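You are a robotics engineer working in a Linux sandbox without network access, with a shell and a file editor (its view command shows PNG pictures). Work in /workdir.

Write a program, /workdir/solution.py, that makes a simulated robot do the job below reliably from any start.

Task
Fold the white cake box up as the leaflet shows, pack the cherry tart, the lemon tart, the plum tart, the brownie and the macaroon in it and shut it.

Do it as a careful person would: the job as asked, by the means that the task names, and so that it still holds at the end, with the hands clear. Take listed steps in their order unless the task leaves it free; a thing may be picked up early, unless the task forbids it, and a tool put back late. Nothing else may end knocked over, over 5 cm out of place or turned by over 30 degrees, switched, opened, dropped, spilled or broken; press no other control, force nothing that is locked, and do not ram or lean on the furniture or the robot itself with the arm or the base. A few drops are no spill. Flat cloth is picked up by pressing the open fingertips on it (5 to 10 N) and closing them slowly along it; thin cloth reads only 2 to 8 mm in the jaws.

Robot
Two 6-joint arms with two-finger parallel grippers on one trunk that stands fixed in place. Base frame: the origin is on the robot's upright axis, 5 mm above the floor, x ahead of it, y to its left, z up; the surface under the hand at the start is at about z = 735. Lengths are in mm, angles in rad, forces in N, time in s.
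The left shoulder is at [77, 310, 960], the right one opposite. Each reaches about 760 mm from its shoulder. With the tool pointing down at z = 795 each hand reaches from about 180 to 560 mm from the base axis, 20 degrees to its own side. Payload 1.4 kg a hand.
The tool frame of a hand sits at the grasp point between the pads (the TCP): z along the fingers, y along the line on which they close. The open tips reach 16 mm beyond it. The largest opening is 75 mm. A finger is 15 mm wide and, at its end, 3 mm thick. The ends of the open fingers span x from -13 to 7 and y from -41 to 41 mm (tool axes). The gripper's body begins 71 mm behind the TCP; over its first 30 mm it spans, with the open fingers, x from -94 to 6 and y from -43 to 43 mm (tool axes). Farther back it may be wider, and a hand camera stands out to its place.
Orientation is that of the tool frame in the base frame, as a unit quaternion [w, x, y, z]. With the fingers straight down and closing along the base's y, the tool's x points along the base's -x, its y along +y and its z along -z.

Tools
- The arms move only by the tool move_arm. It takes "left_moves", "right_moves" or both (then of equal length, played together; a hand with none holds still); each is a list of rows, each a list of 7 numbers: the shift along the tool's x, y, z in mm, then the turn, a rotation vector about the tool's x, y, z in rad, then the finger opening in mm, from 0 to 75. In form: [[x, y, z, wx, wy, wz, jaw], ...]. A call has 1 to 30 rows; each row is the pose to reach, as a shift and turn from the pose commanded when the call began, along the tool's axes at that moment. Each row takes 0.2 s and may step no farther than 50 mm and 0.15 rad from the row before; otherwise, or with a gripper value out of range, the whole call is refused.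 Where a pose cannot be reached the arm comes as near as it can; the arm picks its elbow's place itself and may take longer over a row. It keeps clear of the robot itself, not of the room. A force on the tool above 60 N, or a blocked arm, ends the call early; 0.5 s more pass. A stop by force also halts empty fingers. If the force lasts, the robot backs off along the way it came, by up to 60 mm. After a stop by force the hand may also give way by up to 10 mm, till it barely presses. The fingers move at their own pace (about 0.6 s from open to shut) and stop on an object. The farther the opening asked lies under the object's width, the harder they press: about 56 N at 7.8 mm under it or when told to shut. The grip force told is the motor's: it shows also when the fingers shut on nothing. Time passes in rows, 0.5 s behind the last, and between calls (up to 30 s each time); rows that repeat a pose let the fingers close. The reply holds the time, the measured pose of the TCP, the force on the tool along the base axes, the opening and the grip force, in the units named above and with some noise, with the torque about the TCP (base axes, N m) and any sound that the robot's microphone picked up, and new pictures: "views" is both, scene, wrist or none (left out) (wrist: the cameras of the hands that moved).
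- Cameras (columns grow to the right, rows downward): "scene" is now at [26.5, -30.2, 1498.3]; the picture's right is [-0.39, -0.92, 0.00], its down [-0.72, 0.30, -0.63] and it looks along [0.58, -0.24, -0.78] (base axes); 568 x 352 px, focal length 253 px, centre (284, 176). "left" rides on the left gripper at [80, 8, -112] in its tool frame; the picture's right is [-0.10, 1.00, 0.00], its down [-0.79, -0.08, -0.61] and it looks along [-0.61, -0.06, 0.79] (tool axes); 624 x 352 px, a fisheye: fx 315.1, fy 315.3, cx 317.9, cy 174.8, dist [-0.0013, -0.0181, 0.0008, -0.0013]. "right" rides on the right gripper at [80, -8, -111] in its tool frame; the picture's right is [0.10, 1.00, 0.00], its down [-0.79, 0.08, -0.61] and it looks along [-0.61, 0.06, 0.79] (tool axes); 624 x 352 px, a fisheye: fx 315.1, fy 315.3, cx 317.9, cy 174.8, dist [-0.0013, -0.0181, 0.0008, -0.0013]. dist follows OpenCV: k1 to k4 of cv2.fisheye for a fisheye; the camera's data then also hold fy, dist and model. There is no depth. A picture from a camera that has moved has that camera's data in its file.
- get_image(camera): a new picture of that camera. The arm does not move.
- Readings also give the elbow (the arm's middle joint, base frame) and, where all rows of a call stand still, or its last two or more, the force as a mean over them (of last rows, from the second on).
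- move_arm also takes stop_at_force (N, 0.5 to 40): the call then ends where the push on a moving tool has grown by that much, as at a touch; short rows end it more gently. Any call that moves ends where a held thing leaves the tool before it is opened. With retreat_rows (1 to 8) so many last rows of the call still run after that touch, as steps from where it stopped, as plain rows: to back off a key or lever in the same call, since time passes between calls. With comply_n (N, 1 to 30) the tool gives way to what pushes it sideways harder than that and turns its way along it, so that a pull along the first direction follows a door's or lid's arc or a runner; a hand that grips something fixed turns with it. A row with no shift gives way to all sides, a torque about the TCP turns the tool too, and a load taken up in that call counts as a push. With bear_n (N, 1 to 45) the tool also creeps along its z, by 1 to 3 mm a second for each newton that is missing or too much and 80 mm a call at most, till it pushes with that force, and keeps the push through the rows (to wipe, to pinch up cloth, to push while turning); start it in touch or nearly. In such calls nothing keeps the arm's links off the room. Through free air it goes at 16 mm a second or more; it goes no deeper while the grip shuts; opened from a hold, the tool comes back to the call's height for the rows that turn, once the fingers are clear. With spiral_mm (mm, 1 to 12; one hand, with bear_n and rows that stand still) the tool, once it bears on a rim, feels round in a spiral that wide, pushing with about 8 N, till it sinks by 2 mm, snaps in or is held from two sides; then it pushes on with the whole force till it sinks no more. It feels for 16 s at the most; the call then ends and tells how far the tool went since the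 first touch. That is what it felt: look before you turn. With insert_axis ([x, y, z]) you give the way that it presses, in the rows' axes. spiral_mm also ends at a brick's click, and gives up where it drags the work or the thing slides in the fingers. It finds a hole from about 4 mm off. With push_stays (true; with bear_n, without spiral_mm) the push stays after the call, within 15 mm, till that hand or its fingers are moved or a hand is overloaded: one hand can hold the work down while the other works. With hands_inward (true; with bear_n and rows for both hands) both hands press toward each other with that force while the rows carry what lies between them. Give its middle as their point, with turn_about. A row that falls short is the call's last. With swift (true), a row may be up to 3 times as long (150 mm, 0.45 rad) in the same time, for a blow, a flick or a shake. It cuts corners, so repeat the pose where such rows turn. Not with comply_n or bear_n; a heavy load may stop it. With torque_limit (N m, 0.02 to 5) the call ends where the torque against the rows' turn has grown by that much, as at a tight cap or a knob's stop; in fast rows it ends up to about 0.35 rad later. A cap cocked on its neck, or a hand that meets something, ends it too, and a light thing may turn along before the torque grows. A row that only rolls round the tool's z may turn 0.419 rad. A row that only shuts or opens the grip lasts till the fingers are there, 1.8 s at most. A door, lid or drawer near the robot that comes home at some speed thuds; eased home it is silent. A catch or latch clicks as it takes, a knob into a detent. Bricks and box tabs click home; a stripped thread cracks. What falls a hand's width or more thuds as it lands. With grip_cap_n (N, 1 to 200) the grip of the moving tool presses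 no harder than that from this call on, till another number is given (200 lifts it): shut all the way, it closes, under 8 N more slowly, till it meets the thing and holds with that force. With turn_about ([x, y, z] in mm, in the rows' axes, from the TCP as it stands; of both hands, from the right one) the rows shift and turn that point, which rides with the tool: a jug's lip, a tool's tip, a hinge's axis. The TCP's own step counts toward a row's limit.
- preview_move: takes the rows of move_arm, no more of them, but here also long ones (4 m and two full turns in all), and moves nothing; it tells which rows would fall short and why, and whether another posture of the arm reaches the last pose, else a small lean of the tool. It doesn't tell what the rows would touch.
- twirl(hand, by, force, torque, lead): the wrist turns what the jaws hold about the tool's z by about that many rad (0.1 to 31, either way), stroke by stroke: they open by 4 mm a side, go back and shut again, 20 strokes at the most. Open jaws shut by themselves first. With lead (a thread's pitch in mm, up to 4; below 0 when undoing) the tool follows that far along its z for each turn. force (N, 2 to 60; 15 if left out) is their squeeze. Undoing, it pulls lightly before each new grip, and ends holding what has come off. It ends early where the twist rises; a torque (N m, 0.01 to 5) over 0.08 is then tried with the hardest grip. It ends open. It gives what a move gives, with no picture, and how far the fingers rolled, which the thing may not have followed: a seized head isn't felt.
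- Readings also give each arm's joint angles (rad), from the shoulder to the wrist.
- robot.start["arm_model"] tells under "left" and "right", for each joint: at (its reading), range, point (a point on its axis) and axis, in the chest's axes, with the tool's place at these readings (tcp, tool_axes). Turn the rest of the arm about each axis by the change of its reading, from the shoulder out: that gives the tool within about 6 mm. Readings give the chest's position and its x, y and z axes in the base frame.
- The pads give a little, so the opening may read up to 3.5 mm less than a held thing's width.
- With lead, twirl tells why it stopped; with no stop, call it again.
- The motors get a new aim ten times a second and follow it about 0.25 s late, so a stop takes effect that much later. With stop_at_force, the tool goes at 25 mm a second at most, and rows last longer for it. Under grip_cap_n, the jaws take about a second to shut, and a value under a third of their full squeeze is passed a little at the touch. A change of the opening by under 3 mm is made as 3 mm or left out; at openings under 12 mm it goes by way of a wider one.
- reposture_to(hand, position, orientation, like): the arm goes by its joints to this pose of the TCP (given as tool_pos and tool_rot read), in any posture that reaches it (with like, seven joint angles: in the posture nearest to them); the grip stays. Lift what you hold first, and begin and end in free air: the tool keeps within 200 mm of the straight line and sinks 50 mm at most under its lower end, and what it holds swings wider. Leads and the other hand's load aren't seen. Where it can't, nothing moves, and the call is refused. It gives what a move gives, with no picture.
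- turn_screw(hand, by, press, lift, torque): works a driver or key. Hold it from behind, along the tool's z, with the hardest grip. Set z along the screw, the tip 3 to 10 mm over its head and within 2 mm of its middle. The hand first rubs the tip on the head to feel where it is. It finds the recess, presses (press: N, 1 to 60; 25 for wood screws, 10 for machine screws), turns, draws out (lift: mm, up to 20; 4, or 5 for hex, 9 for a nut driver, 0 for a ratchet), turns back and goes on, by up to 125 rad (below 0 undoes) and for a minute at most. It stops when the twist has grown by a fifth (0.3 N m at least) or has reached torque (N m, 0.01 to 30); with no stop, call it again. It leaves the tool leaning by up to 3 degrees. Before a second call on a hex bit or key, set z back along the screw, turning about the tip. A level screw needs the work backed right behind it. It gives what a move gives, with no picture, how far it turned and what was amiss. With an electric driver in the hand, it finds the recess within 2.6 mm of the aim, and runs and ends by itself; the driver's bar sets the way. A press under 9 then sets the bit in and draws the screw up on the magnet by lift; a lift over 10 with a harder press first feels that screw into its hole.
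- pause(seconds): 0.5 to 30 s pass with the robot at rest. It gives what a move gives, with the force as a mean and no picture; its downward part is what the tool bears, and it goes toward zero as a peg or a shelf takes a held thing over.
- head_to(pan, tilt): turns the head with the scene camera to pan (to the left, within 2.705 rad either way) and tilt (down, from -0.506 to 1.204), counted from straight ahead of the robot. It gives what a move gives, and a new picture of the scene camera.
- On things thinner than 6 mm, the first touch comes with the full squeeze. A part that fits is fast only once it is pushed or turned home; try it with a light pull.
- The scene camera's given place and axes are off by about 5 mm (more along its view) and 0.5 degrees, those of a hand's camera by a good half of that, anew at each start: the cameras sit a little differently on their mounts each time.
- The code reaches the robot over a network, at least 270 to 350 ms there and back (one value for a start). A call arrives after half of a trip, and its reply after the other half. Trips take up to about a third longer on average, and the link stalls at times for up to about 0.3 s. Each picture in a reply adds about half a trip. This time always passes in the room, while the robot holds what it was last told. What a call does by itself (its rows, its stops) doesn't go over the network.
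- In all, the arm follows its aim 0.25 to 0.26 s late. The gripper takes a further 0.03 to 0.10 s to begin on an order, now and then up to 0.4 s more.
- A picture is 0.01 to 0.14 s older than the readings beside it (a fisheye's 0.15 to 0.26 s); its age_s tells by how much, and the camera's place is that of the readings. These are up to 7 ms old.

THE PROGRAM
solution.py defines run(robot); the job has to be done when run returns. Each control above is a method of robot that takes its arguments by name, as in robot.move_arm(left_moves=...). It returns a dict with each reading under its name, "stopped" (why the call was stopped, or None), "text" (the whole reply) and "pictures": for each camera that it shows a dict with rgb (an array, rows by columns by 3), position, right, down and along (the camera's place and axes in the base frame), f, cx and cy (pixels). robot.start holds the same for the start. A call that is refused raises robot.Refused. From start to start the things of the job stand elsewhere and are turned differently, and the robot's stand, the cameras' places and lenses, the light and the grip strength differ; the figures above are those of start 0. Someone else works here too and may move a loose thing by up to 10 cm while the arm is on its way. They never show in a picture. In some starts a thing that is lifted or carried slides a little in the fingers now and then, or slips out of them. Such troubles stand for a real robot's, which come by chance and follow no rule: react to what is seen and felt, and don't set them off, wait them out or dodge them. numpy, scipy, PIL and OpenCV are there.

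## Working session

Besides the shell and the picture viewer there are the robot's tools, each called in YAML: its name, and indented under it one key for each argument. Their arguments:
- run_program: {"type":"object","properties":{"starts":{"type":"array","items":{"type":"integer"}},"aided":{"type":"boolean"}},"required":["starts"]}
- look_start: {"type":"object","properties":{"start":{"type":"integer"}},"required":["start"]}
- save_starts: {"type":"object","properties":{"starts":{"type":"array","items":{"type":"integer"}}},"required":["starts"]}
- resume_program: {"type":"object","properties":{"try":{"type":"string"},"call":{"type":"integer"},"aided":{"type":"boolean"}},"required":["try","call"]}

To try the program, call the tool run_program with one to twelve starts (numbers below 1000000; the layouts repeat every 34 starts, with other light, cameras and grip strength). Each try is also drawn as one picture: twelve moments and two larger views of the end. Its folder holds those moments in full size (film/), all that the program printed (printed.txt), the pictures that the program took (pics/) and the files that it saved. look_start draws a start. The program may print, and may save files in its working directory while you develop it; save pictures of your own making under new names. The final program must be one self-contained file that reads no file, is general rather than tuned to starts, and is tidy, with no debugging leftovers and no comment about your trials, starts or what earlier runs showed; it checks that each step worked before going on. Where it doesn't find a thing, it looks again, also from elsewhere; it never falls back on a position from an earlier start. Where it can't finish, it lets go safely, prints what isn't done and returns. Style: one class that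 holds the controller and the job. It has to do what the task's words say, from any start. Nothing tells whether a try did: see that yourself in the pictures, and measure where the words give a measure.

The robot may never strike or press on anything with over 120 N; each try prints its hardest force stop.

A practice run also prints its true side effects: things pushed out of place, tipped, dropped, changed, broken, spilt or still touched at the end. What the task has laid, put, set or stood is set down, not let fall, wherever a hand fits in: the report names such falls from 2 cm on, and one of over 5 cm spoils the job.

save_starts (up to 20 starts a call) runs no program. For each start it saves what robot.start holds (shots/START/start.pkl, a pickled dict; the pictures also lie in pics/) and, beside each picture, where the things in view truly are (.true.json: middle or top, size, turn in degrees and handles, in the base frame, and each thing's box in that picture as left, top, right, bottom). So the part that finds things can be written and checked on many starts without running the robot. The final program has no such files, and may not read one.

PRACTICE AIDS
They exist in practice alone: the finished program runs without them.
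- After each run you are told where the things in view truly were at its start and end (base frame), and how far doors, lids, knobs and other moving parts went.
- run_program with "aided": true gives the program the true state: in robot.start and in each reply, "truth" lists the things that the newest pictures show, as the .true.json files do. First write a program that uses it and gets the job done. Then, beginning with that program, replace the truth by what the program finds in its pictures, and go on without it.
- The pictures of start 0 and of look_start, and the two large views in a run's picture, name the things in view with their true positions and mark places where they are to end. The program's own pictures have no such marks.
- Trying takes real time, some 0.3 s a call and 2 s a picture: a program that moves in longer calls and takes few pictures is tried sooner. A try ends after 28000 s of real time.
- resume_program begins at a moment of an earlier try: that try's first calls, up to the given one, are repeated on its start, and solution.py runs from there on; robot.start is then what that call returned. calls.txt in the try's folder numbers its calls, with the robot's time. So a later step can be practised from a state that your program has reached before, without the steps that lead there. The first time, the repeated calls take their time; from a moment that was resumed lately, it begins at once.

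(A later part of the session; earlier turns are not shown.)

resume_program:
  try: "083_start28"
  call: 134
  aided: true

```text
start 28: the program ran to its end; ended at 628 s after 7 calls; force stops 0; side effects: none; picture: runs/084_start28/film.png
truly, at the start (base frame, mm): white cake box middle [420.0, -83.0, 749.0], turned -165.0 degrees; cherry tart middle [314.0, 300.0, 771.0], turned 163.0 degrees; white cake box inside top [421.0, -85.0, 751.0], turned -165.0 degrees; lemon tart middle [390.0, 276.0, 771.0], turned -160.0 degrees; plum tart middle [466.0, 252.0, 771.0], turned -123.0 degrees; brownie middle [325.0, 218.0, 772.0], turned 171.0 degrees; macaroon middle [411.0, 191.0, 772.0], turned 163.0 degrees; white cake box right front ear middle [279.0, -9.0, 749.0], turned to 0.0 degrees (shut 90.0, open 0.0); cooling board middle [379.0, 241.0, 754.0], turned -107.0 degrees; white cake box right side middle [307.0, -114.0, 749.0], turned to 0.0 degrees (shut 90.0, open 0.0); white cake box front wall middle [392.0, 21.0, 749.0], turned to -0.0 degrees (shut 90.0, open 0.0); white cake box wall top middle [386.0, 44.0, 749.0], turned to -0.0 degrees (shut 90.0, open 0.0); white cake box inner wall middle [379.0, 66.0, 749.0], turned to 0.0 degrees (shut 90.0, open 0.0); white cake box right back ear middle [336.0, -217.0, 749.0], turned to 0.0 degrees (shut 90.0, open 0.0); white cake box left front ear middle [504.0, 53.0, 749.0], turned to 0.0 degrees (shut 90.0, open 0.0); white cake box back wall middle [449.0, -186.0, 749.0], turned to -0.0 degrees (shut 90.0, open 0.0)
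truly, at the end (base frame, mm): white cake box middle [424.0, -89.0, 750.0], turned -175.0 degrees; cherry tart middle [314.0, 300.0, 771.0], turned 163.0 degrees; white cake box inside top [424.0, -90.0, 751.0], turned -175.0 degrees; lemon tart middle [390.0, 276.0, 771.0], turned -160.0 degrees; plum tart middle [466.0, 252.0, 771.0], turned -123.0 degrees; brownie middle [325.0, 218.0, 772.0], turned 171.0 degrees; macaroon middle [411.0, 191.0, 772.0], turned 163.0 degrees; white cake box front wall middle [417.0, -2.0, 770.0], turned to 89.4 degrees (shut 90.0, open 0.0); white cake box inner wall middle [417.0, -9.0, 772.0], turned to 98.2 degrees (shut 90.0, open 0.0); white cake box wall top middle [417.0, -5.0, 791.0], turned to 80.6 degrees (shut 90.0, open 0.0); white cake box left side middle [521.0, -80.0, 770.0], turned to 88.4 degrees (shut 90.0, open 0.0); white cake box right side middle [327.0, -97.0, 770.0], turned to 88.4 degrees (shut 90.0, open 0.0); white cake box left back ear middle [505.0, -166.0, 771.0], turned to 87.8 degrees (shut 90.0, open 0.0); white cake box back wall middle [433.0, -195.0, 750.0], turned to -0.1 degrees (shut 90.0, open 0.0); white cake box right back ear middle [358.0, -178.0, 771.0], turned to 88.6 degrees (shut 90.0, open 0.0); cooling board middle [379.0, 241.0, 754.0], turned -107.0 degrees
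truly, parts that move: white cake box right front ear turns from 90 (shut) to 0 (open) degrees: 0 at the start, 0 to 0 on the way, 0 at the end; white cake box right side turns from 90 (shut) to 0 (open) degrees: 0 at the start, 0 to 90.2 on the way, 88.4 at the end; white cake box front wall turns from 90 (shut) to 0 (open) degrees: -0 at the start, -0 to 90 on the way, 89.4 at the end; white cake box wall top turns from 90 (shut) to 0 (open) degrees: -0 at the start, -0 to 97.4 on the way, 80.6 at the end; white cake box inner wall turns from 90 (shut) to 0 (open) degrees: 0 at the start, 0 to 110.4 on the way, 98.2 at the end; white cake box right back ear turns from 90 (shut) to 0 (open) degrees: 0 at the start, 0 to 88.8 on the way, 88.6 at the end; white cake box left front ear turns from 90 (shut) to 0 (open) degrees: 0 at the start, 0 to 0 on the way, 0 at the end; white cake box back wall turns from 90 (shut) to 0 (open) degrees: -0 at the start, -1.2 to 2.6 on the way, -0.1 at the end
```

```bash
cd /workdir; cat runs/$(ls runs | tail -1)/notes.txt | cut -c1-170
```

```text
135 [[-10, 15], [1, 15]] 1 F [-1. -0.  4.] w 9.0 g 12.2 [90, 70, 110, '-', '-', 88, 88] [424.0, -89.0, 750.0] 0 tab -80.2/3.3
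136 [[-10, 15], [2, 15]] 1 F [ 2. -2.  3.] w 9.3 g 6.2 [90, 71, 109, '-', '-', 88, 88] [424.0, -89.0, 750.0] 0 tab -80.2/3.2
137 [[-10, 15], [2, 15]] 1 F [ 1. -2.  3.] w 9.3 g 6.4 [90, 71, 109, '-', '-', 88, 88] [424.0, -89.0, 750.0] 0 tab -80.2/3.2
138 [[-10, 15], [2, 15]] 1 F [ 0. -2.  1.] w 9.3 g 6.2 [90, 71, 109, '-', '-', 88, 88] [424.0, -89.0, 750.0] 0 tab -80.1/3.2
139 [[-10, 14], [2, 15]] 1 F [ 0. -0.  3.] w 9.3 g 5.7 [90, 72, 108, '-', '-', 88, 88] [424.0, -89.0, 750.0] 0 tab -80.1/3.1
140 [[-10, 14], [2, 14]] 1 F [ 1. -1.  2.] w 9.3 g 5.2 [90, 75, 105, '-', '-', 88, 88] [424.0, -89.0, 750.0] 0 tab -80.2/2.8
141 !! heard: click, click exp
141 [[-24, 9], [19, 10]] 0 F [ 1. -0. -1.] w 40.3 g 0.0 [89, 81, 98, '-', '-', 88, 88] [424.0, -89.0, 750.0] 0 tab -78.9/2.2
141 END t 628 cpu 0
```

```bash
cd /workdir; cat > dev/e_x.py <<'E'
def exp(s):
    st=s.upright(Stance('left',1,45,0))[1]; at=partial(s.fingertip,s.crease('front'),st); low=(-3.4,13)
    for press in (3,12,20,28):
        s.move(left=[at((-3.4,13-press/3),1,0,(0,-press))],hold=3,grip=1); rep(s,'left','front',*WATCH)
    s.move(left=[at((-3.4,5),0,0),*[at((-3.4,5),0,40)]*8,at((-3.4,70),0,40)],speed=80,hold=2); rep(s,'left','front',*WATCH)
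E
dev/mk.sh dev/e_x.py runs/083_start28 131
```

```text
(no output)
```

resume_program:
  try: "083_start28"
  call: 131
  aided: true

```text
start 28: the program ran to its end; ended at 622 s after 5 calls; force stops 0; side effects: none; picture: runs/085_start28/film.png
truly, at the start (base frame, mm): white cake box middle [420.0, -83.0, 749.0], turned -165.0 degrees; cherry tart middle [314.0, 300.0, 771.0], turned 163.0 degrees; white cake box inside top [421.0, -85.0, 751.0], turned -165.0 degrees; lemon tart middle [390.0, 276.0, 771.0], turned -160.0 degrees; plum tart middle [466.0, 252.0, 771.0], turned -123.0 degrees; brownie middle [325.0, 218.0, 772.0], turned 171.0 degrees; macaroon middle [411.0, 191.0, 772.0], turned 163.0 degrees; white cake box right front ear middle [279.0, -9.0, 749.0], turned to 0.0 degrees (shut 90.0, open 0.0); cooling board middle [379.0, 241.0, 754.0], turned -107.0 degrees; white cake box right side middle [307.0, -114.0, 749.0], turned to 0.0 degrees (shut 90.0, open 0.0); white cake box front wall middle [392.0, 21.0, 749.0], turned to -0.0 degrees (shut 90.0, open 0.0); white cake box wall top middle [386.0, 44.0, 749.0], turned to -0.0 degrees (shut 90.0, open 0.0); white cake box inner wall middle [379.0, 66.0, 749.0], turned to 0.0 degrees (shut 90.0, open 0.0); white cake box right back ear middle [336.0, -217.0, 749.0], turned to 0.0 degrees (shut 90.0, open 0.0); white cake box left front ear middle [504.0, 53.0, 749.0], turned to 0.0 degrees (shut 90.0, open 0.0); white cake box back wall middle [449.0, -186.0, 749.0], turned to -0.0 degrees (shut 90.0, open 0.0)
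truly, at the end (base frame, mm): white cake box middle [424.0, -99.0, 750.0], turned -175.0 degrees; cherry tart middle [314.0, 300.0, 771.0], turned 163.0 degrees; white cake box inside top [425.0, -101.0, 751.0], turned -175.0 degrees; lemon tart middle [390.0, 276.0, 771.0], turned -160.0 degrees; plum tart middle [466.0, 252.0, 771.0], turned -123.0 degrees; brownie middle [325.0, 218.0, 772.0], turned 171.0 degrees; macaroon middle [411.0, 191.0, 772.0], turned 163.0 degrees; white cake box wall top middle [417.0, -16.0, 791.0], turned to 83.0 degrees (shut 90.0, open 0.0); white cake box front wall middle [417.0, -13.0, 770.0], turned to 89.3 degrees (shut 90.0, open 0.0); white cake box inner wall middle [417.0, -20.0, 771.0], turned to 96.0 degrees (shut 90.0, open 0.0); white cake box left side middle [521.0, -90.0, 770.0], turned to 88.5 degrees (shut 90.0, open 0.0); white cake box right side middle [328.0, -108.0, 770.0], turned to 88.5 degrees (shut 90.0, open 0.0); white cake box left back ear middle [505.0, -176.0, 770.0], turned to 87.7 degrees (shut 90.0, open 0.0); white cake box right back ear middle [359.0, -189.0, 770.0], turned to 88.6 degrees (shut 90.0, open 0.0); white cake box back wall middle [434.0, -206.0, 750.0], turned to -0.0 degrees (shut 90.0, open 0.0); cooling board middle [379.0, 241.0, 754.0], turned -107.0 degrees
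truly, parts that move: white cake box right front ear turns from 90 (shut) to 0 (open) degrees: 0 at the start, 0 to 0 on the way, 0 at the end; white cake box right side turns from 90 (shut) to 0 (open) degrees: 0 at the start, 0 to 90.2 on the way, 88.5 at the end; white cake box front wall turns from 90 (shut) to 0 (open) degrees: -0 at the start, -0 to 90 on the way, 89.3 at the end; white cake box wall top turns from 90 (shut) to 0 (open) degrees: -0 at the start, -0 to 97.4 on the way, 83 at the end; white cake box inner wall turns from 90 (shut) to 0 (open) degrees: 0 at the start, 0 to 110.4 on the way, 96 at the end; white cake box right back ear turns from 90 (shut) to 0 (open) degrees: 0 at the start, 0 to 88.8 on the way, 88.6 at the end; white cake box left front ear turns from 90 (shut) to 0 (open) degrees: 0 at the start, 0 to 0 on the way, 0 at the end; white cake box back wall turns from 90 (shut) to 0 (open) degrees: -0 at the start, -1.2 to 2.6 on the way, -0 at the end
```

```bash
cd /workdir; cat runs/$(ls runs | tail -1)/notes.txt | cut -c1-170
```

```text
132 [[-12, 14], [0, 14]] 0 F [ 2. -3.  3.] w 9.3 g 5.4 [90, 77, 103, '-', '-', 88, 88] [424.0, -90.0, 750.0] 0 tab -80.2/2.5
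133 !! heard: click, click exp
133 [[-9, 2], [3, 2]] 1 F [-2.  2. 11.] w 9.6 g 4.5 [90, 83, 98, '-', '-', 88, 88] [423.0, -89.0, 749.0] 0 tab -80.1/1.9
134 [[-9, 0], [3, 0]] 1 F [-1.  0. 19.] w 9.6 g 5.1 [90, 83, 98, '-', '-', 88, 88] [423.0, -89.0, 749.0] 0 tab -80.1/1.9
135 [[-6, -8], [6, -8]] 2 F [ 2. -2. 29.] w 9.3 g 4.3 [90, 83, 98, '-', '-', 88, 88] [423.0, -89.0, 749.0] 0 tab -80.2/1.9
136 [[-23, 68], [19, 68]] 0 F [-2.  2. -1.] w 40.3 g 0.1 [89, 83, 96, '-', '-', 88, 88] [424.0, -99.0, 750.0] 0 tab -79.0/1.9
136 END t 622 cpu 1
```

```bash
cd /workdir; python3 - <<'E'
p='dev/p4_fold.py'; s=open(p).read()
a=s.index("    def squeeze_home("); b=s.index("    # ------------------------------------------------------------------ the back wall")
new='''    def squeeze_home(self, stance):
        """The jaws squeeze and rock the double wall till its tabs are over their slots, then ease off and draw them down.

        While they squeeze hard, the fingertips stay well above the inner wall's foot, where they would get caught.
        """
        def at(height, tilt, jaw, press=0., out=-3.4):
            return self.fingertip(frame, stance, (out, height), tilt, jaw, (0, -press))

        hand, frame = stance.hand, self.crease('front')
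        self.move(**{hand: [*[at(13, -2, 36, out=-14)] * 4, at(13, -2, 0)]}, speed=70, hold=6, grip=200); rep(self,'left','front',*WATCH)
        for _ in range(3):
            if self.reading[hand + '_gripper_width'] > 9.5:
                rocking = ((-7, 5), (-7, 5), (0, 15), (10, 20), (10, 20), (10, 20), (0, 5))
                self.move(**{hand: [at(13, tilt, 0, press) for tilt, press in rocking]}, speed=45, hold=1); rep(self,'left','front',*WATCH)
        for press in (3, 12, 24):
            if self.clicks < 2:
                self.move(**{hand: [at(13 - press / 3, 1, 0, press)]}, hold=4, grip=1); rep(self,'left','front',*WATCH)
        ways = [*[at(7, 0, 0)] * 2, *[at(9, 0, 40)] * 4, at(70, 0, 40)]
        self.see(self.move(**{hand: ways}, speed=80, hold=2, grip=9, views='both'), 'front', 'inner'); rep(self,'left','front',*WATCH)

    def double_wall(self, pair):
        """Rolls the inner wall down, if it is not, and locks its tabs in the floor."""
        def over(height):
            return self.fingertip(self.crease('front'), stance, (-12, height), 0, 50)

        holder, roller = pair
        stance = self.upright(roller)[1]
        if self.clicks < 2:
            if self.angle('front') + self.angle('top') + self.angle('inner') > 245:
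                self.park(holder.hand)
                self.hover(roller.hand, lambda: over(70))
                self.move(**{roller.hand: [over(70), over(13)]}, speed=80)
            else:
                self.roll_down(holder, roller)
            self.squeeze_home(stance)
        if self.clicks < 2:
            raise Trouble('the tabs did not click home')
        self.loosen(**LOCKED)
        self.rims = self.rim_points(locked=True)

'''
s=s[:a]+new+s[b:]
open(p,'w').write(s)
p='dev/p8_job.py'; s=open(p).read()
a=s.index("    def look_again("); b=s.index("    def attempt(")
s=s[:a]+'''    def look_again(self, creases):
        """Finds how the box is after a failure, from one hand after the other."""
        for hand in sorted(self.calibrated or ['right'], reverse=self.failures % 2):
            with suppress(Trouble):
                return self.see(self.travel(hand, self.vantage(hand, self.x[:3], 290), 75., hold=2, views='both'), *creases)
            self.park(hand)
        raise Trouble('the box is not seen as it should be')

'''+s[b:]
open(p,'w').write(s)
E
cat dev/p2_see.py | sed -n 1,400p | grep -n "def " ; sed -n '/def loosen/,/^    def /p;/    def see(/,$p' dev/p2_see.py; cat dev/p3_survey.py
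```

```text
4:    def box(self, x=None):
8:    def angle(self, name):
11:    def panel_poses(self, x=None):
23:    def carried(name):
29:    def rim_points(locked=False):
48:    def visible_rims(self, eye, x):
72:    def camera(self, name, picture, x=None):
82:    def hand_parts(jaw):
86:    def hidden(self, name, picture):
109:    def whiteness(picture):
113:    def view_of_rims(self, name, picture, mask, x):
129:    def edges_near(white, mask, pixels, across, reach):
143:    def edge_jacobian(self, name, picture, x, index, points, pixels, across):
162:    def fit(self, views, x, reaches, skip=()):
191:    def views(self, pictures):
195:    def loosen(self, shift=0., turn=0., **creases):
203:    def scan(self, views, x, name):
205:        def merit(angle):
218:    def settle(self, views, x, changed, **guess):
228:    def sound(tally):
232:    def see(self, reply, *changed):
256:    def apex_near(picture, pixel, reach):
267:    def find_fingertips(self, hand, picture):
    def loosen(self, shift=0., turn=0., **creases):
        """Tells the filter that the box may have slid, or that creases are near new angles: name=(angle, spread)."""
        self.P[PLACE, PLACE] += np.array([shift, shift, np.radians(turn)]) ** 2
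        for name, (angle, spread) in creases.items():
            i = CREASE[name]
            self.P[i] = self.P[:, i] = 0
            self.x[i], self.P[i, i] = angle, spread ** 2

    def scan(self, views, x, name):
    def see(self, reply, *changed):
        """Updates the filter from a reply's pictures, after the named creases have changed."""
        views = self.views(reply['pictures'])
        skip = [index for name in changed for index in self.carried(name)]
        self.loosen(4, 2)
        for name in NAMES[1:]:
            self.P[CREASE[name], CREASE[name]] += 2. * (self.angle(name) > FLAT)
        x, _, tally = self.fit(views, self.x, (24, 16, 10, 6, 4), skip)
        scene = [view for view in views if view[0] == 'scene']
        if scene and tally[0].sum() < .75 * tally[1].sum():
            self.loosen(50, 20)
            for start in self.likely_states(scene[0], self.x[5] + np.radians(np.arange(-45, 46, 3)))[:2]:
                start = self.fit(scene, start, (12, 6), skip)[0]
                other, _, count = self.fit(views, start, (12, 8, 6, 4), skip)
                if count.sum(1) @ [1, -.5] > tally.sum(1) @ [1, -.5]:
                    x, tally = other, count
        guesses = [{}] + [{name: angle} for name in changed[1:] for angle in GUESSES.get(name, ())]
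        x, P, tally = max((self.settle(views, x, changed, **guess) for guess in guesses), key=lambda fit: fit[2].sum(1) @ [1, -.4])
        if not self.sound(tally):
            raise Trouble('the box does not look as it should')
        self.x, self.P = x, P
        return tally

    @staticmethod
    def apex_near(picture, pixel, reach):
        """The end of the dark finger that points up towards this pixel, and its contrast."""
        left, top = np.round(pixel).astype(int) - reach
        grey = cv2.resize(picture['rgb'][top:top + 2 * reach + 8, left:left + 2 * reach + 1].astype(np.float32).mean(2), None,
                          fx=4, fy=4, interpolation=cv2.INTER_CUBIC)
        dark, light = np.percentile(grey[-12:], 8), np.percentile(grey[:4 * reach], 25)
        count, labels = cv2.connectedComponents((grey < (dark + light) / 2).astype(np.uint8))
        rows, columns = np.nonzero(labels == np.bincount(labels[-1], labels[-1] > 0, count).argmax())
        end = [columns[rows <= rows.min() + 8].mean() + .5, rows.min()]
        return np.array([left, top]) + np.array(end) / 4 - .5, (light - dark) * (rows.min() > 0)

    def find_fingertips(self, hand, picture):
        """Learns where the camera sits against the fingertips, from a picture of them over the white card."""
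        self.mount[hand] = np.zeros(3)
        to_camera = inverse(self.camera(hand, picture)) @ self.tool(hand)
        tips = np.array([[6.5, s * (self.reading[hand + '_gripper_width'] / 2 + 1.9), 16] for s in (1, -1)])
        pixels = project(picture, apply(to_camera, tips))
        seen, contrast = zip(*(self.apex_near(picture, self.apex_near(picture, pixel, 28)[0], 12) for pixel in pixels))
        J = np.stack([(project(picture, apply(to_camera, tips - e)) - pixels).ravel() for e in np.eye(3)], 1)
        off = (seen - pixels).ravel()
        mount = np.linalg.solve(J.T @ J + .04 * np.eye(3), J.T @ off)
        good = min(contrast) > 40 and np.abs(J @ mount - off).max() < 1.8 and np.abs(mount).max() < 15
        self.mount[hand] = mount * good
        return good

    def calibrate(self, hand):
        """Learns a hand's true pose from two looks at the box, before that hand first works."""
        if hand in self.calibrated:
            return
        found, brightest = False, self.robot.start['pictures'][hand]['rgb']
        spot = min(apply(self.box(), [[0, -110, 0], [0, 0, 0]]), key=lambda point: np.linalg.norm(point - PARKED[hand].pose[:3, 3]))
        looks = [(205, (0, 40, -40, 80, -80)), (260, (70, -70, 40, -40, 0)), (190, (-30, 30, 0)), (200, (30, 60, -60, 0))]
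        for count, (distance, rolls) in enumerate(looks):
            if found and count > 1:
                break
            vantage = self.vantage(hand, spot, distance, rolls)
            self.park(OTHER[hand])
            reply = self.travel(hand, vantage, 75., hold=2, views='both')
            brightest = np.maximum(brightest, reply['pictures'][hand]['rgb'])
            found = found or self.find_fingertips(hand, {**reply['pictures'][hand], 'rgb': brightest})
            self.see(reply)
            self.learn_white(self.views({hand: reply['pictures'][hand]})[0])
        self.calibrated.add(hand)

    # ------------------------------------------------------------------ the table and what is on it

    def from_above(self, view, places, height):
        """A picture's colours at places on a level plane, and which of the places it shows."""
        name, picture, _, mask = view
        local = apply(inverse(self.camera(name, picture)), np.dstack([places, np.full(places.shape[:2], height)]))
        pixels = project(picture, local)
        shown = np.all((pixels > 1) & (pixels < np.array(mask.shape[::-1]) - 2), -1) & (unit(local)[..., 2] > .5)
        return sample(picture['rgb'].astype(np.float32), pixels), shown & (sample(mask, pixels) == 0)

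    def likely_states(self, view, yaws):
        """For each yaw the state in which the box's outline best matches the scene's edges, the best first."""
        rgb, shown = self.from_above(view, GRID, self.x[2] + CARD)
        slope = -np.dstack(np.gradient(self.whiteness({'rgb': rgb}))) * shown[..., None]
        slope = cv2.GaussianBlur(slope / np.maximum(np.linalg.norm(slope, axis=2, keepdims=True), .05), (0, 0), 1.)
        found = []
        for yaw in yaws:
            x = self.x.copy()
            x[5] = yaw
            eye, level = apply(inverse(self.box(x)), view[1]['position']), self.box(x)[:2, :3].T
            _, points, normals, _ = self.visible_rims(eye, x)
            points = eye + (points - eye) * (eye[2] - CARD) / (eye[2] - points[:, 2:])
            kernel = np.zeros((201, 201, 2), np.float32)
            np.add.at(kernel, tuple(np.clip(np.round(points @ level / CELL + 100), 0, 200).astype(int).T), normals @ level)
            match = sum(cv2.filter2D(slope[..., i], -1, kernel[..., i], borderType=cv2.BORDER_CONSTANT) for i in (0, 1))
            x[:2] = GRID.reshape(-1, 2)[match.argmax()]
            found.append((match.max() / len(points), x))
        return [x for _, x in sorted(found, key=lambda item: -item[0])]

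    def map_table(self, view):
        """Finds the table's top, the pastry board and whatever else stands on the table."""
        rgb, shown = self.from_above(view, GRID, self.x[2])
        blank = np.zeros(shown.shape, bool)
        blank[tuple(np.clip(cells(self.box_points())[:, ::-1].round(), 0, np.array(blank.shape) - 1).astype(int).T)] = True
        blank = grown(blank, 3)
        tint = np.log(cv2.GaussianBlur(rgb, (0, 0), .8) + 6)
        red, green, blue = np.moveaxis(tint - np.median(tint[blank & shown], 0), 2, 0)
        greenness = green - .7 * red - .3 * blue
        greenness /= np.percentile(greenness[grown(blank, 8) & ~blank & shown], 65)
        bare = opened((greenness > .5) & shown, 2)
        bare &= largest_patch(grown(bare, 2) | blank)
        top = convex(bare)
        board = convex(largest_patch(opened((red - green > .15) & top, 2)))
        if not board.any():
            raise Trouble('the pastry board is not to be seen')
        doubtful = shown & ~blank & ~grown(board, 3) & (GRID[..., 0] < self.x[0])
        top &= beyond_edge(top * np.where(doubtful, np.clip(greenness - .65, -.25, .25), .05))
        standing = opened(top & shown & ~bare & ~blank & ~grown(board, 3), 6)
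        self.board, self.table, self.free = board, depth(top), depth(~board & ~standing & (GRID[..., 0] > 130))
        foot = GRID[standing & grown(~standing, 1) & (GRID[..., 0] < 850)][::4]
        leaning_back = [[*place + .35 * z * unit(place), self.x[2] + z] for place in foot for z in range(10, 280, 30)]
        self.scenery = {'standing': np.reshape(leaning_back, (-1, 3)),
                        'board': np.insert(GRID[::3, ::3][board[::3, ::3]], 2, self.x[2] + 36, 1)}

    def survey(self):
        """Parks the arms, finds the flat blank and maps the table, turning the head if need be."""
        self.move(speed=250, **{hand: [Way(self.forward(hand, q)[0], 75.) for q in np.linspace(
            self.joints(hand), self.solve(hand, PARKED[hand].pose), 12)] for hand in HANDS})
        for pan in (-.15, -.5, .25):
            views = self.views(self.call('head_to', pan=pan, tilt=1.)['pictures'])
            x, P, tally = self.fit(views, self.likely_states(views[0], np.radians(np.arange(0, 360, 3)))[0], (12, 9, 6, 6))
            if self.sound(tally):
                self.x, self.P = x, P
                self.map_table(views[0])
                self.calibrate('right')
                self.map_table(views[0])
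                self.learn_white(views[0])
                self.find_pastries(views[0])
                with suppress(Trouble):
                    self.calibrate('left')
                return
        raise Trouble('the flat box is not to be seen')
```

```bash
cd /workdir; dev/mk.sh; time W=330 dev/fk.sh 0 2 3 4 5 6 7 8 14 27
```

```text
== 0:  2 EXC TypeError('Dev.bend() takes 4 positional arguments but 5 were given') ['work:1925', 'attempt:1908', '<lambda>:1874', 'fold_flap:1148']; 2 END t 3 cpu 3;
== 2:  2 EXC TypeError('Dev.bend() takes 4 positional arguments but 5 were given') ['work:1925', 'attempt:1908', '<lambda>:1874', 'fold_flap:1148']; 2 END t 6 cpu 3;
== 3:  2 EXC TypeError('Dev.bend() takes 4 positional arguments but 5 were given') ['work:1925', 'attempt:1908', '<lambda>:1874', 'fold_flap:1148']; 2 END t 4 cpu 3;
== 4:  5 DRAG [495.5 -9.2 170.8] -> [ 495.5 -124.2 170.8]; 5 EXC TypeError('Dev.bend() takes 4 positional arguments but 5 were given') ['work:1925', 'attempt:1908', '<lambda>:1874', 'fold_flap:1148']; 5 END t 19 cpu 7;
== 5:  2 EXC TypeError('Dev.bend() takes 4 positional arguments but 5 were given') ['work:1925', 'attempt:1908', '<lambda>:1874', 'fold_flap:1148']; 2 END t 4 cpu 4;
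== 6:  2 EXC TypeError('Dev.bend() takes 4 positional arguments but 5 were given') ['work:1925', 'attempt:1908', '<lambda>:1874', 'fold_flap:1148']; 2 END t 5 cpu 3;
== 7:  2 EXC TypeError('Dev.bend() takes 4 positional arguments but 5 were given') ['work:1925', 'attempt:1908', '<lambda>:1874', 'fold_flap:1148']; 2 END t 3 cpu 4;
== 8:  2 EXC TypeError('Dev.bend() takes 4 positional arguments but 5 were given') ['work:1925', 'attempt:1908', '<lambda>:1874', 'fold_flap:1148']; 2 END t 5 cpu 3;
== 14:  2 EXC TypeError('Dev.bend() takes 4 positional arguments but 5 were given') ['work:1925', 'attempt:1908', '<lambda>:1874', 'fold_flap:1148']; 2 END t 3 cpu 3;
== 27:  2 EXC TypeError('Dev.bend() takes 4 positional arguments but 5 were given') ['work:1925', 'attempt:1908', '<lambda>:1874', 'fold_flap:1148']; 2 END t 6 cpu 3;
real	0m21.761s
user	0m36.828s
sys	0m1.094s
```

```bash
cd /workdir; sed -i 's/def bend(s,name,st,target):/def bend(s,name,st,*a):/; s/super().bend(name,st,target)/super().bend(name,st,*a)/' dev/dbg.py; sed -i "s/SLIDE|EXC|grip|END|Error|DRAG/SLIDE|EXC|FAIL|END|Error|DRAG/" dev/fk.sh; dev/mk.sh; time W=330 dev/fk.sh 0 2 3 4 5 6 7 8 14 27; cat dev/p5_plan.py
```

```text
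== 0:  53 SLIDE [ 450.2 -250.8 178.6] -> [ 460. -125. 193.];103 SLIDE [ 460. -125. 193.] -> [ 460. -100. 177.];122 SLIDE [ 460. -100. 177.] -> [ 475. -100. 201.];139 SLIDE [ 475. -100. 201.] -> [ 460. -100. 177.];206 END t 813 cpu 31;
== 2:  11 SLIDE [359.5 -86. 202.1] -> [ 430. -125. 161.]; 51 SLIDE [ 430. -125. 161.] -> [ 415. -125. 185.]; 90 SLIDE [ 415. -125. 185.] -> [ 370. -275. 209.];103 SLIDE [ 370. -275. 209.] -> [ 340. -225. 193.];133 SLIDE [ 340. -225. 193.] -> [415. -75. 177.];196 END t 773 cpu 50;
== 3:  11 SLIDE [ 355.2 -300.5 202.2] -> [ 385. -300. 217.]; 45 SLIDE [ 385. -300. 217.] -> [ 385. -225. 185.]; 82 SLIDE [ 385. -225. 185.] -> [ 415. -275. 145.];101 SLIDE [ 415. -275. 145.] -> [ 370. -150. 209.];141 FAIL the arms do not reach ['make_room:1984', 'make_room:1556'];142 FAIL the arms do not reach ['make_room:1984', 'make
== 4:  5 DRAG [495.5 -9.2 170.8] -> [ 495.5 -124.2 170.8]; 14 SLIDE [ 495.5 -124.2 170.8] -> [ 475. -100. 153.]; 54 SLIDE [ 475. -100. 153.] -> [ 460. -100. 193.];101 SLIDE [ 460. -100. 193.] -> [430. -50. 185.];120 SLIDE [430. -50. 185.] -> [ 475. -100. 201.];137 SLIDE [ 475. -100. 201.] -> [445. -50. 185.];198 END t 794 cpu 41;
== 5:  31 SLIDE [ 430.9 -169.6 199.4] -> [ 415. -125. 185.]; 92 SLIDE [ 415. -125. 185.] -> [520. -75. 145.];118 SLIDE [520. -75. 145.] -> [ 415. -150. 201.];135 SLIDE [ 415. -150. 201.] -> [415. -75. 177.];197 END t 783 cpu 53;
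== 6:  12 SLIDE [ 466.6 -127.6 190. ] -> [ 415. -100. 185.]; 89 SLIDE [ 415. -100. 185.] -> [505. -50. 153.];115 SLIDE [505. -50. 153.] -> [ 430. -100. 209.];132 SLIDE [ 430. -100. 209.] -> [415. -75. 177.];194 END t 783 cpu 50;
== 7:  20 SLIDE [ 468.2 -308.7 159.5] -> [ 415. -125. 185.];110 SLIDE [ 415. -125. 185.] -> [ 415. -175. 193.];126 SLIDE [ 415. -175. 193.] -> [430. -75. 177.];191 END t 768 cpu 56;
== 8:  20 SLIDE [ 516.6 -175.7 151.3] -> [ 400. -225. 185.]; 77 SLIDE [ 400. -225. 185.] -> [ 430. -150. 193.];118 SLIDE [ 430. -150. 193.] -> [ 445. -125. 201.];135 SLIDE [ 445. -125. 201.] -> [ 415. -100. 177.];197 END t 788 cpu 66;
== 14:  12 SLIDE [ 393.3 -280.4 165.6] -> [ 385. -225. 153.]; 26 SLIDE [ 385. -225. 153.] -> [ 400. -225. 169.]; 59 SLIDE [ 400. -225. 169.] -> [ 340. -225. 185.]; 86 SLIDE [ 340. -225. 185.] -> [ 400. -225. 153.];104 FAIL the arms do not reach ['make_room:1984', 'make_room:1556'];107 FAIL the arms do not reach ['make_room:1984', 'make
== 27:  28 SLIDE [489.3 1.1 217.9] -> [445. -50. 177.]; 50 SLIDE [445. -50. 177.] -> [490. -75. 209.]; 89 SLIDE [490. -75. 209.] -> [550. 50. 145.];116 SLIDE [550. 50. 145.] -> [ 460. -100. 201.];133 SLIDE [ 460. -100. 201.] -> [430. -50. 185.];194 END t 785 cpu 45;

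    # ------------------------------------------------------------------ moving the box to where the arms reach

    @staticmethod
    def laid(places, points):
        """Points of the box frame, seen from above, for each place (x, y, yaw) of the box."""
        spots = (places[:, 0] + 1j * places[:, 1])[:, None] + np.exp(1j * places[:, 2:]) * (points[:, 0] + 1j * points[:, 1])
        return np.dstack([spots.real, spots.imag])

    def footing(self, places):
        """For places of the box: how far it keeps from other things, and how far its floor and all of it are on the table."""
        points = apply(inverse(self.box()), self.box_points())[:, :2]
        hull = points[ConvexHull(points).vertices]
        outline = cells(self.laid(places, finer([*hull, hull[0]], 6)))
        floor = cells(self.laid(places, np.array(PANELS['floor'][3])))
        return sample(self.free, outline).min(1), sample(self.table, floor).min(1), sample(self.table, outline).min(1)

    def slide_path(self, target):
        """Places along the shortest clear way for the box to the target; None if there is none."""
        middle = apply(inverse(self.box()), self.box_points()).mean(0, keepdims=True)
        ends = np.array([self.x[PLACE], target])
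        ends[:, :2] = self.laid(ends, middle)[:, 0]
        turn, paths = wrapped(target[2] - self.x[5]), []
        for by in [turn] + [turn - 2 * np.pi * np.sign(turn)] * int(abs(turn) > 2):
            ends[1, 2] = ends[0, 2] + by
            for dx, dy, share in product(range(-120, 121, 30), range(-120, 121, 30), (.5, .1, .9)):
                via = np.array([*ends[:, :2].mean(0) + [dx, dy], ends[0, 2] + by * share])
                paths.append(finer([ends[0], via, ends[1]], 6 + int(4 * abs(turn))))
        paths = np.array(sorted(paths, key=lambda path: np.linalg.norm(np.diff(path, axis=0) * [1, 1, 150], axis=1).sum()))
        places = paths.reshape(-1, 3)
        places[:, :2] = self.laid(places, -middle)[:, 0]
        free, floor, _ = (part.reshape(len(paths), -1) for part in self.footing(places))
        clear = (free.min(1) > min(free[0, 0] - 1, 12)) & (floor.min(1) > min(floor[0, 0] - 1, -60))
        return places.reshape(paths.shape)[clear.argmax()] if clear.any() else None

    def pinching(self, grip, place, height=18, jaw=0):
        """The jaws upright round a wall of the box, if that lay at the place."""
        name, stance = grip
        x = self.x.copy()
        x[PLACE] = place
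        return self.fingertip(self.box(x) @ inverse(self.box()) @ self.crease(name), stance,
                              (-3.4 if name == 'front' else 1, height), 0, jaw)

    def slide_grip(self, path):
        """The wall and stance by which the box gets farthest along a path, and that part of the path."""
        points, best = self.obstacles(box=False), (1, None)
        own = self.box_points()
        at_first = np.vstack([points, own[own[:, 2] > self.x[2] + 75], self.contents()])
        walls = [name for name in ('sideR', 'sideL', 'front') if self.angle(name) > 70]
        for stance, name in product(self.stances(('right', 'left'), (0, 35, -35), (0, 15, 28)), walls):
            if self.room(stance.hand, [self.pinching((name, stance), path[0], z, 44) for z in (18, 70)], at_first) > 3:
                count = 0
                while count < len(path) and self.room(
                        stance.hand, [self.pinching((name, stance), path[count], z) for z in (18, 70)], points) > 3:
                    count += 1
                best = max(best, (count, (name, stance)), key=lambda item: item[0])
                if count == len(path):
                    break
        return best[1], path[:best[0]]

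    def slide(self, target):
        """Takes the box by a standing wall and slides it to a place, with new grips as they are needed."""
        for _ in range(6):
            if np.linalg.norm(target[:2] - self.x[:2]) < 8 and abs(wrapped(target[2] - self.x[5])) < .05:
                return
            path = self.slide_path(target)
            grip, path = (None, None) if path is None else self.slide_grip(path)
            if grip is None:
                break
            hand, at = grip[1].hand, partial(self.pinching, grip)
            self.calibrate(hand)
            self.park(OTHER[hand])
            self.hover(hand, lambda: at(self.x[PLACE], 70, 44))
            if np.linalg.norm(path[0, :2] - self.x[:2]) > 10:
                continue
            here, there = self.x[PLACE], path[-1]
            self.move(**{hand: [at(here, 70, 44), at(here, 18, 44), at(here)]}, speed=80, hold=5, grip=25)
            if self.reading[hand + '_gripper_width'] > 14:
                raise Trouble('the jaws did not close on the wall')
            self.move(**{hand: [at(place) for place in path[1:]]}, speed=70, hold=2)
            self.x[PLACE] = there
            self.see(self.move(**{hand: [at(there, 18, 44)] * 3 + [at(there, 70, 44)]}, speed=80, hold=2, grip=200, views='both'))
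        raise Trouble('the box cannot be slid to where the arms reach it')

    def drag(self, step):
        """Draws the box under a fingertip to a place near by where the step has room."""
        shifts = np.array([shift for shift in product(range(-120, 121, 15), range(-120, 121, 15), [0]) if any(shift)])
        shifts = shifts[np.argsort(np.linalg.norm(shifts, axis=1) + np.linalg.norm(self.x[PLACE] + shifts - WORKPLACE, axis=1) / 2)]
        places = self.x[PLACE] + shifts
        free, floor, _ = self.footing(np.vstack([places + 10 * unit(shifts), self.x[PLACE]]))
        best, shift = 0, None
        for i in np.flatnonzero((free > min(free[-1] - 1, 12))[:-1] & (floor[:-1] > 15)):
            merit = self.prospects(places[i], [step])
            if merit > best + .03:
                best, shift = merit, shifts[i] + 10 * unit(shifts[i])
            if best > 1.3:
                break
        if shift is None:
            raise Trouble('there is no place at which the arms reach the box')
        points = self.obstacles()

        def ways(option):
            hand, lean = option
            spot = apply(self.box(), [0, 60, CARD + .1 * lean])
            R, force = self.downward(hand, spot, lean=lean), -12 * UP

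            def at(offset, push=0 * UP):
                return Way(pose(R, spot + offset - R @ TIP), 0., np.r_[push, np.cross(R @ TIP, push)])

            return [at(60 * UP), at(5 * UP), at(-UP)._replace(speed=30), at(0, force), at(0, force + 4 * unit(shift)),
                    at(shift, force + 4 * unit(shift)), at(shift, force), at(shift + 3 * UP), at(shift + 70 * UP)]

        room, option = self.roomiest(product(('right', 'left'), (20, 35, 45)), lambda each: self.room(each[0], ways(each), points))
        if room < 0:
            raise Trouble('the box is out of reach')
        hand = option[0]
        self.calibrate(hand)
        self.hover(hand, lambda: ways(option)[0])
        reply = self.move(**{hand: ways(option)}, speed=60, hold=2, views='both')
        self.x[PLACE] += shift
        self.loosen(20, 8)
        self.see(reply)

    def prospects(self, place, steps):
        """For how many of the steps in a row there is room with the box at a place; the fraction tells how much."""
        saved, least, count = self.x, AMPLE, 0
        self.x = saved.copy()
        self.x[PLACE] = place
        for step in steps:
            room = step.plan()[0]
            if room < ENOUGH + 5:
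                break
            least, count = min(least, room), count + 1
        self.x = saved
        return count and count + least / AMPLE / 2

    def best_place(self, steps):
        """A free place for the box at which the most steps can be done; None if the first can be done nowhere."""
        shifts = np.array(list(product(range(-75, 136, 15), range(-225, 126, 25), np.radians(range(-40, 41, 8)))))
        places = WORKPLACE + shifts
        free, floor, whole = self.footing(places)
        cost = ((shifts / [30, 60, .22]) ** 2).sum(1) + np.clip(20 - whole, 0, 60) / 12
        places = places[[i for i in np.argsort(cost) if free[i] > 18 and floor[i] > 8]]
        best, few = (0, None), [*places[:24], *places[24:300:8], *places[300::25]]
        for count, place in enumerate([*few, *places[24:]]):
            if best[0] > len(steps) or best[0] and count >= len(few):
                break
            merit = self.prospects(place, steps)
            if merit > best[0] and self.slide_path(place) is not None:
                best = (merit, place)
        return best[1]

    def make_room(self, steps):
        """Moves the box if the first of the steps lacks room. Returns how the hands stand for that step."""
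        room, choice = steps[0].plan()
        if room < ENOUGH:
            if self.slide_grip([self.x[PLACE]] * 2)[0] is None or self.failures == 2:
                self.drag(steps[0])
            elif (place := self.best_place(steps)) is not None:
                self.slide(place)
            room, choice = steps[0].plan()
        if room < 0:
            raise Trouble('the arms do not reach')
        return choice
real	5m47.853s
user	10m32.517s
sys	0m1.859s
```

```bash
cd /workdir; cat > /tmp/t1.py <<'E'
import sys; sys.path.insert(0,'/workdir/dev'); sys.path.insert(0,'/workdir')
import fake, solution as S, numpy as np
f=fake.Fake(5); s=fake.FDev(f); s.survey()
for place in ([415,-125,185],[385,-225,185]):
  s.x[S.PLACE]=np.array(place)/[1,1,57.3]; pts=s.obstacles(box=False); print(place)
  for name in ('sideR','sideL','top','wingR','wingL','flap'):
    fr=s.crease(name); out=[]
    for st in s.stances(('right','left'),(0,),(0,12,22)):
        def terms(P):
            ws=[s.astride(fr,st,22,-4,75,press=P),s.astride(fr,st,36,32,60,press=P)]
            qs=[s.solve(st.hand,w.pose) for w in ws]
            if any(q is None for q in qs): return None
            return [round(min(s.ease(st.hand,w) for w in ws)),round(min(s.clearance(st.hand,w,pts,S.PARKED[S.OTHER[st.hand]]) for w in ws)),round(float(max(abs(s.give(st.hand,q,w.push)).max() for q,w in zip(qs,ws))),2)]
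        a=terms(24)
        if a and min(a[:2])>4: out.append(f'{S.short(st)} {a}>{terms(35)}')
    print(' ',name,' '.join(out[:3]))
E
python3 /tmp/t1.py
```

```text
[415, -125, 185]
  sideR 
  sideL r+1/0/0 [26, 60, 0.33]>[6, 60, 0.48] r+1/0/12 [15, 60, 0.29]>[14, 60, 0.42] r-1/0/12 [23, 60, 0.3]>[12, 60, 0.44]
  top r+1/0/0 [29, 16, 0.22]>[26, 16, 0.32] r+1/0/12 [46, 22, 0.18]>[35, 22, 0.26] r+1/0/22 [33, 21, 0.28]>[16, -1, 0.4]
  wingR r-1/0/0 [26, 17, 0.33]>[6, -15, 0.48] r+1/0/12 [28, 7, 0.31]>[9, -31, 0.46] r+1/0/22 [21, 18, 0.34]>[5, -14, 0.49]
  wingL r+1/0/0 [35, 60, 0.26]>[20, 60, 0.37] r-1/0/0 [28, 60, 0.31]>[9, 60, 0.46] r+1/0/12 [28, 60, 0.31]>[9, 60, 0.46]
  flap r-1/0/0 [42, 60, 0.21]>[30, 60, 0.3] r-1/0/12 [43, 60, 0.2]>[31, 60, 0.29] r-1/0/22 [43, 45, 0.2]>[31, 12, 0.29]
[385, -225, 185]
  sideR 
  sideL r+1/0/0 [29, 60, 0.31]>[10, 60, 0.45] r-1/0/0 [35, 60, 0.26]>[19, 57, 0.38] r+1/0/12 [28, 60, 0.31]>[10, 60, 0.45]
  top r+1/0/0 [41, 60, 0.21]>[28, 60, 0.31] r+1/0/12 [44, 39, 0.19]>[32, 17, 0.28]
  wingR 
  wingL r+1/0/0 [42, 60, 0.2]>[30, 60, 0.29] r-1/0/0 [25, 60, 0.33]>[6, 60, 0.48] r+1/0/12 [31, 60, 0.29]>[14, 60, 0.42]
  flap r-1/0/0 [40, 60, 0.22]>[27, 60, 0.32] r-1/0/12 [45, 49, 0.18]>[35, 21, 0.26] r-1/0/22 [33, 9, 0.27]>[17, -14, 0.39]
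```

```bash
cd /workdir; python3 - <<'E'
p='dev/p4_fold.py'; s=open(p).read()
s=s.replace('''            ways = [self.astride(frame, stance, 22, -4, 75, press=FIRM), at(TILT, 18, press=PRESS),
                    at(TILT, 60, press=FIRM), at(0, 75, 75)]''','''            ways = [self.astride(frame, stance, 22, -4, 75, press=FIRM if self.failures % 2 else PRESS),
                    at(TILT, 18, press=PRESS), at(TILT, 60, press=PRESS), at(0, 75, 75)]''')
s=s.replace('''        press = firm if flat else PRESS
        ways.append(at(tilt, 75, press=press))
''','''        ways.append(pressing(tilt, 75))
        grip = max(19., -.63 * ways[-1].push[2]) if flat else 13
''')
s=s.replace('''ways.append(at(step, 75 if flat and k < 5 else jaw, press=press)._replace''','''ways.append(pressing(step, 75 if flat and k < 5 else jaw)._replace''')
s=s.replace("grip=.63 * firm if flat else 13)","grip=float(grip))")
s=s.replace('''            return path, at, at(0, 75, max(height + 20, 58))

        hand = stance.hand
''','''            return path, at, at(0, 75, max(height + 20, 58))

        def pressing(*posture):
            firmer = (at(*posture, press=press) for press in np.arange(firm * flat, PRESS, -2))
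            return next((way for way in firmer if self.off_trunk(hand, way) > 2), at(*posture, press=PRESS))

        hand, flat = stance.hand, self.angle(name) < FLAT
''')
s=s.replace("through, flat = reached > target - 3, self.angle(name) < FLAT","through = reached > target - 3")
open(p,'w').write(s)
p='dev/p1_arm.py'; s=open(p).read()
s=s.replace('''                 cdist(links, other_parts).min() - 55, cdist(parts, other_links).min() - 55]
        parts = apply(self.forward(hand, self.sprung(hand, q, way.push))[0], np.vstack(self.hand_parts(way.jaw)))
        room.append(np.maximum(parts[:, 0] - 178, np.minimum(parts[:, 2] - self.chest[2] + 50, parts[:, 0] - 110)).min())
        return min(room)
''','''                 cdist(links, other_parts).min() - 55, cdist(parts, other_links).min() - 55]
        return min(to_trunk, *room)
''')
s=s.replace('''        q = self.solve(hand, way.pose, leeway=.1)
        if q is None:
            return -1000.
        other_parts,''','''        to_trunk = self.off_trunk(hand, way)
        if to_trunk < -100:
            return to_trunk
        other_parts,''')
s=s.replace('''    def clearance(self''','''    def off_trunk(self, hand, way):
        """How far from the trunk the hand is commanded at a waypoint."""
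        q = self.solve(hand, way.pose, leeway=.1)
        if q is None:
            return -1000.
        parts = apply(self.forward(hand, self.sprung(hand, q, way.push))[0], np.vstack(self.hand_parts(way.jaw)))
        return np.maximum(parts[:, 0] - 178, np.minimum(parts[:, 2] - self.chest[2] + 50, parts[:, 0] - 110)).min()

    def clearance(self''')
open(p,'w').write(s)
E
dev/mk.sh; time W=430 dev/fk.sh 3 14 5 27
```

```text
== 3:  41 SLIDE [ 355.2 -300.5 202.2] -> [ 385. -225. 185.]; 77 SLIDE [ 385. -225. 185.] -> [ 475. -275. 177.];104 SLIDE [ 475. -275. 177.] -> [ 340. -225. 201.];134 FAIL the arms do not reach ['make_room:1994', 'make_room:1566'];135 FAIL the arms do not reach ['make_room:1994', 'make_room:1566'];137 FAIL there is no place at which the arms reach the box ['make_room:1994', 'make_room:1561', 'drag:1998', 'drag:1502'];139 FAIL the arm
== 14:  21 SLIDE [ 393.3 -280.4 165.6] -> [ 400. -225. 169.]; 55 SLIDE [ 400. -225. 169.] -> [ 340. -225. 185.]; 82 SLIDE [ 340. -225. 185.] -> [ 400. -225. 153.];100 SLIDE [ 400. -225. 153.] -> [ 370. -200. 185.];113 SLIDE [ 370. -200. 185.] -> [ 355. -250. 185.];144 FAIL the arms do not reach ['make_room:1994', 'make_room:1566'];145 FAIL the arms do not reach ['make_room:1994', 'make_room:1566'];147 FAIL there is no place at which 
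== 5:  31 SLIDE [ 430.9 -169.6 199.4] -> [ 415. -125. 185.];114 SLIDE [ 415. -125. 185.] -> [ 415. -150. 201.];131 SLIDE [ 415. -150. 201.] -> [415. -75. 177.];193 END t 776 cpu 47;
== 27:  28 SLIDE [489.3 1.1 217.9] -> [445. -50. 177.]; 50 SLIDE [445. -50. 177.] -> [445. -75. 193.]; 97 SLIDE [445. -75. 193.] -> [430. -50. 185.];116 SLIDE [430. -50. 185.] -> [ 460. -100. 201.];133 SLIDE [ 460. -100. 201.] -> [430. -50. 185.];194 END t 784 cpu 47;
real	3m23.382s
user	5m50.400s
sys	0m0.683s
```

```bash
cd /workdir; grep -E "[A-Z]{4} " /tmp/fk_3.txt | tail -8 | cut -c1-150; rm -f /tmp/*.png; python3 dev/tab.py 3 14 16 1; ls /tmp/*.png
```

```text
104 SLIDE [ 475. -275.  177.] -> [ 340. -225.  201.]
108 FOLD THE LEFT WING IN r+1/0/0 room 37 cpu 5
115 FOLD THE FLAP IN r-1/0/0 room 34 cpu 0
122 FOLD THE BACK WALL UP ((left -30 40 -90 38) (wingR r-1/9/-33)) room 20 cpu 0
134 FAIL the arms do not reach ['make_room:1994', 'make_room:1566']
135 FAIL the arms do not reach ['make_room:1994', 'make_room:1566']
137 FAIL there is no place at which the arms reach the box ['make_room:1994', 'make_room:1561', 'drag:1998', 'drag:1502']
139 FAIL the arms do not reach ['make_room:1994', 'make_room:1566']
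/tmp/a.png
```

View /tmp/a.png

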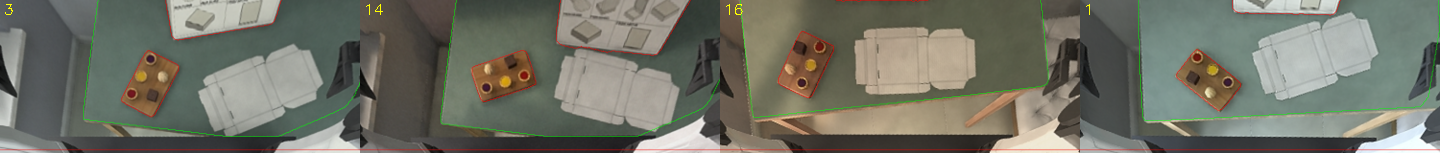

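```bash
cd /workdir; cat > dev/t_shut.py <<'E'
import sys; sys.path.insert(0,'/workdir/dev'); sys.path.insert(0,'/workdir')
import fake, solution as S, numpy as np
for n in sys.argv[1:]:
  f=fake.Fake(int(n)); s=fake.FDev(f); s.survey()
  s.loosen(**S.LOCKED,bearR=(88,1),bearL=(88,1),wingR=(87,1),wingL=(87,1),flap=(55,1),back=(35,1)); pts=s.obstacles(box=False)
  print('==',n)
  for yaw in (161,177,193):
    print('yaw',yaw)
    for x in (340,370,400,430,460):
      row=[]
      for y in (-250,-200,-175,-150,-125,-100,-50):
        s.x[S.PLACE]=x,y,np.radians(yaw); free=s.footing(s.x[S.PLACE][None])[0][0]
        def rr(rear):
            sw,lv=s.lid_ways(rear); return s.room('right',[*sw[::3],sw[-1],lv[-1]],pts)
        r,rear=s.roomiest(s.stances(['right'],[0],(12,0,22)),rr)
        row.append(f"{'#' if free<18 else ' '}{max(r,-99):3.0f}/{max(s.shut_stances()[0],-99):3.0f}")
      print(x,' '.join(row))
E
python3 dev/t_shut.py 3 14
```

```text
== 3
yaw 161
340  -99/-99  -67/-67   -7/ -7  -57/-57   -5/ -5  -46/-46 #-46/-46
370  -99/-99  -67/-67   -2/ -2  -57/-57  -45/-45 #-45/-45 # -4/ -4
400  -99/-99  -54/-54  -43/-43  -43/-43  -23/-23 # -4/ -4 #-23/-23
430  -99/-99  -25/-25  -13/-13  -13/-13   -2/ -2 #  7/ -3 #  7/ -4
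460  -99/-99    5/  1    8/  7   17/  1 # 17/  1 # 24/ -4 # 37/ -3
yaw 177
340  -99/-99  -99/-99  -99/-99  -99/-99   -2/ -2 # -2/ -2 #  4/ -2
370  -99/-99  -99/-99  -99/-99  -99/-99    6/  6 #  9/  2 # 31/ -2
400  -99/-99  -99/-99  -99/-99  -99/-99 #  4/  3 # 35/ -2 # 38/ -2
430  -99/-99  -99/-99  -99/-99  -99/-99 # -1/ -1 # 40/ -1 # 29/ -2
460  -99/-99  -99/-99  -99/-99  -99/-99 #-99/-99 # 38/ -2 # 43/ -2
yaw 193
340  -99/-99  -99/-99  -99/-99  -99/-99  -99/-99 #-99/-99 #-99/-99
370  -99/-99  -99/-99  -99/-99  -99/-99 #-99/-99 #-99/-99 #-99/-99
400  -99/-99  -99/-99  -99/-99  -99/-99 #-99/-99 #-99/-99 #-99/-99
430  -99/-99  -99/-99  -99/-99  -99/-99 #-99/-99 #-99/-99 #-99/-99
460  -99/-99  -99/-99  -99/-99  -99/-99 #-99/-99 #-99/-99 #-99/-99
== 14
yaw 161
340  -99/-99   -0/ -0   -9/ -9  -55/-55   -5/ -5  -44/-44 #-44/-44
370  -99/-99  -65/-65   -4/ -4  -55/-55  -44/-44 #-44/-44 # -4/ -4
400  -99/-99  -52/-52  -41/-41  -41/-41  -23/-23 # -4/ -4 #-23/-23
430 #-99/-99 #-25/-25  -13/-13  -13/-13 # -4/ -4 #  7/ -3 #  7/ -4
460 #-99/-99 #  5/ -0 #  6/  6 # 17/  6 # 17/  3 # 23/ -4 # 32/ -3
yaw 177
340  -99/-99  -99/-99  -99/-99  -99/-99   -2/ -2 # -2/ -2 #  4/  4
370  -99/-99  -99/-99  -99/-99  -99/-99    4/  4 #  9/  4 # 31/ -0
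400  -99/-99  -99/-99  -99/-99  -99/-99    2/ -2 # 35/ -2 # 37/ -2
430 #-99/-99  -99/-99  -99/-99  -99/-99   -3/ -3 # 40/ -1 # 28/ -2
460 #-99/-99 #-99/-99 #-99/-99 #-99/-99 #-99/-99 # 24/ -2 # 25/ -2
yaw 193
340  -99/-99  -99/-99  -99/-99  -99/-99 #-99/-99 #-99/-99 #-99/-99
370 #-99/-99  -99/-99  -99/-99  -99/-99 #-99/-99 #-99/-99 #-99/-99
400 #-99/-99 #-99/-99 #-99/-99 #-99/-99 #-99/-99 #-99/-99 #-99/-99
430 #-99/-99 #-99/-99 #-99/-99 #-99/-99 #-99/-99 #-99/-99 #-99/-99
460 #-99/-99 #-99/-99 #-99/-99 #-99/-99 #-99/-99 #-99/-99 #-99/-99
```

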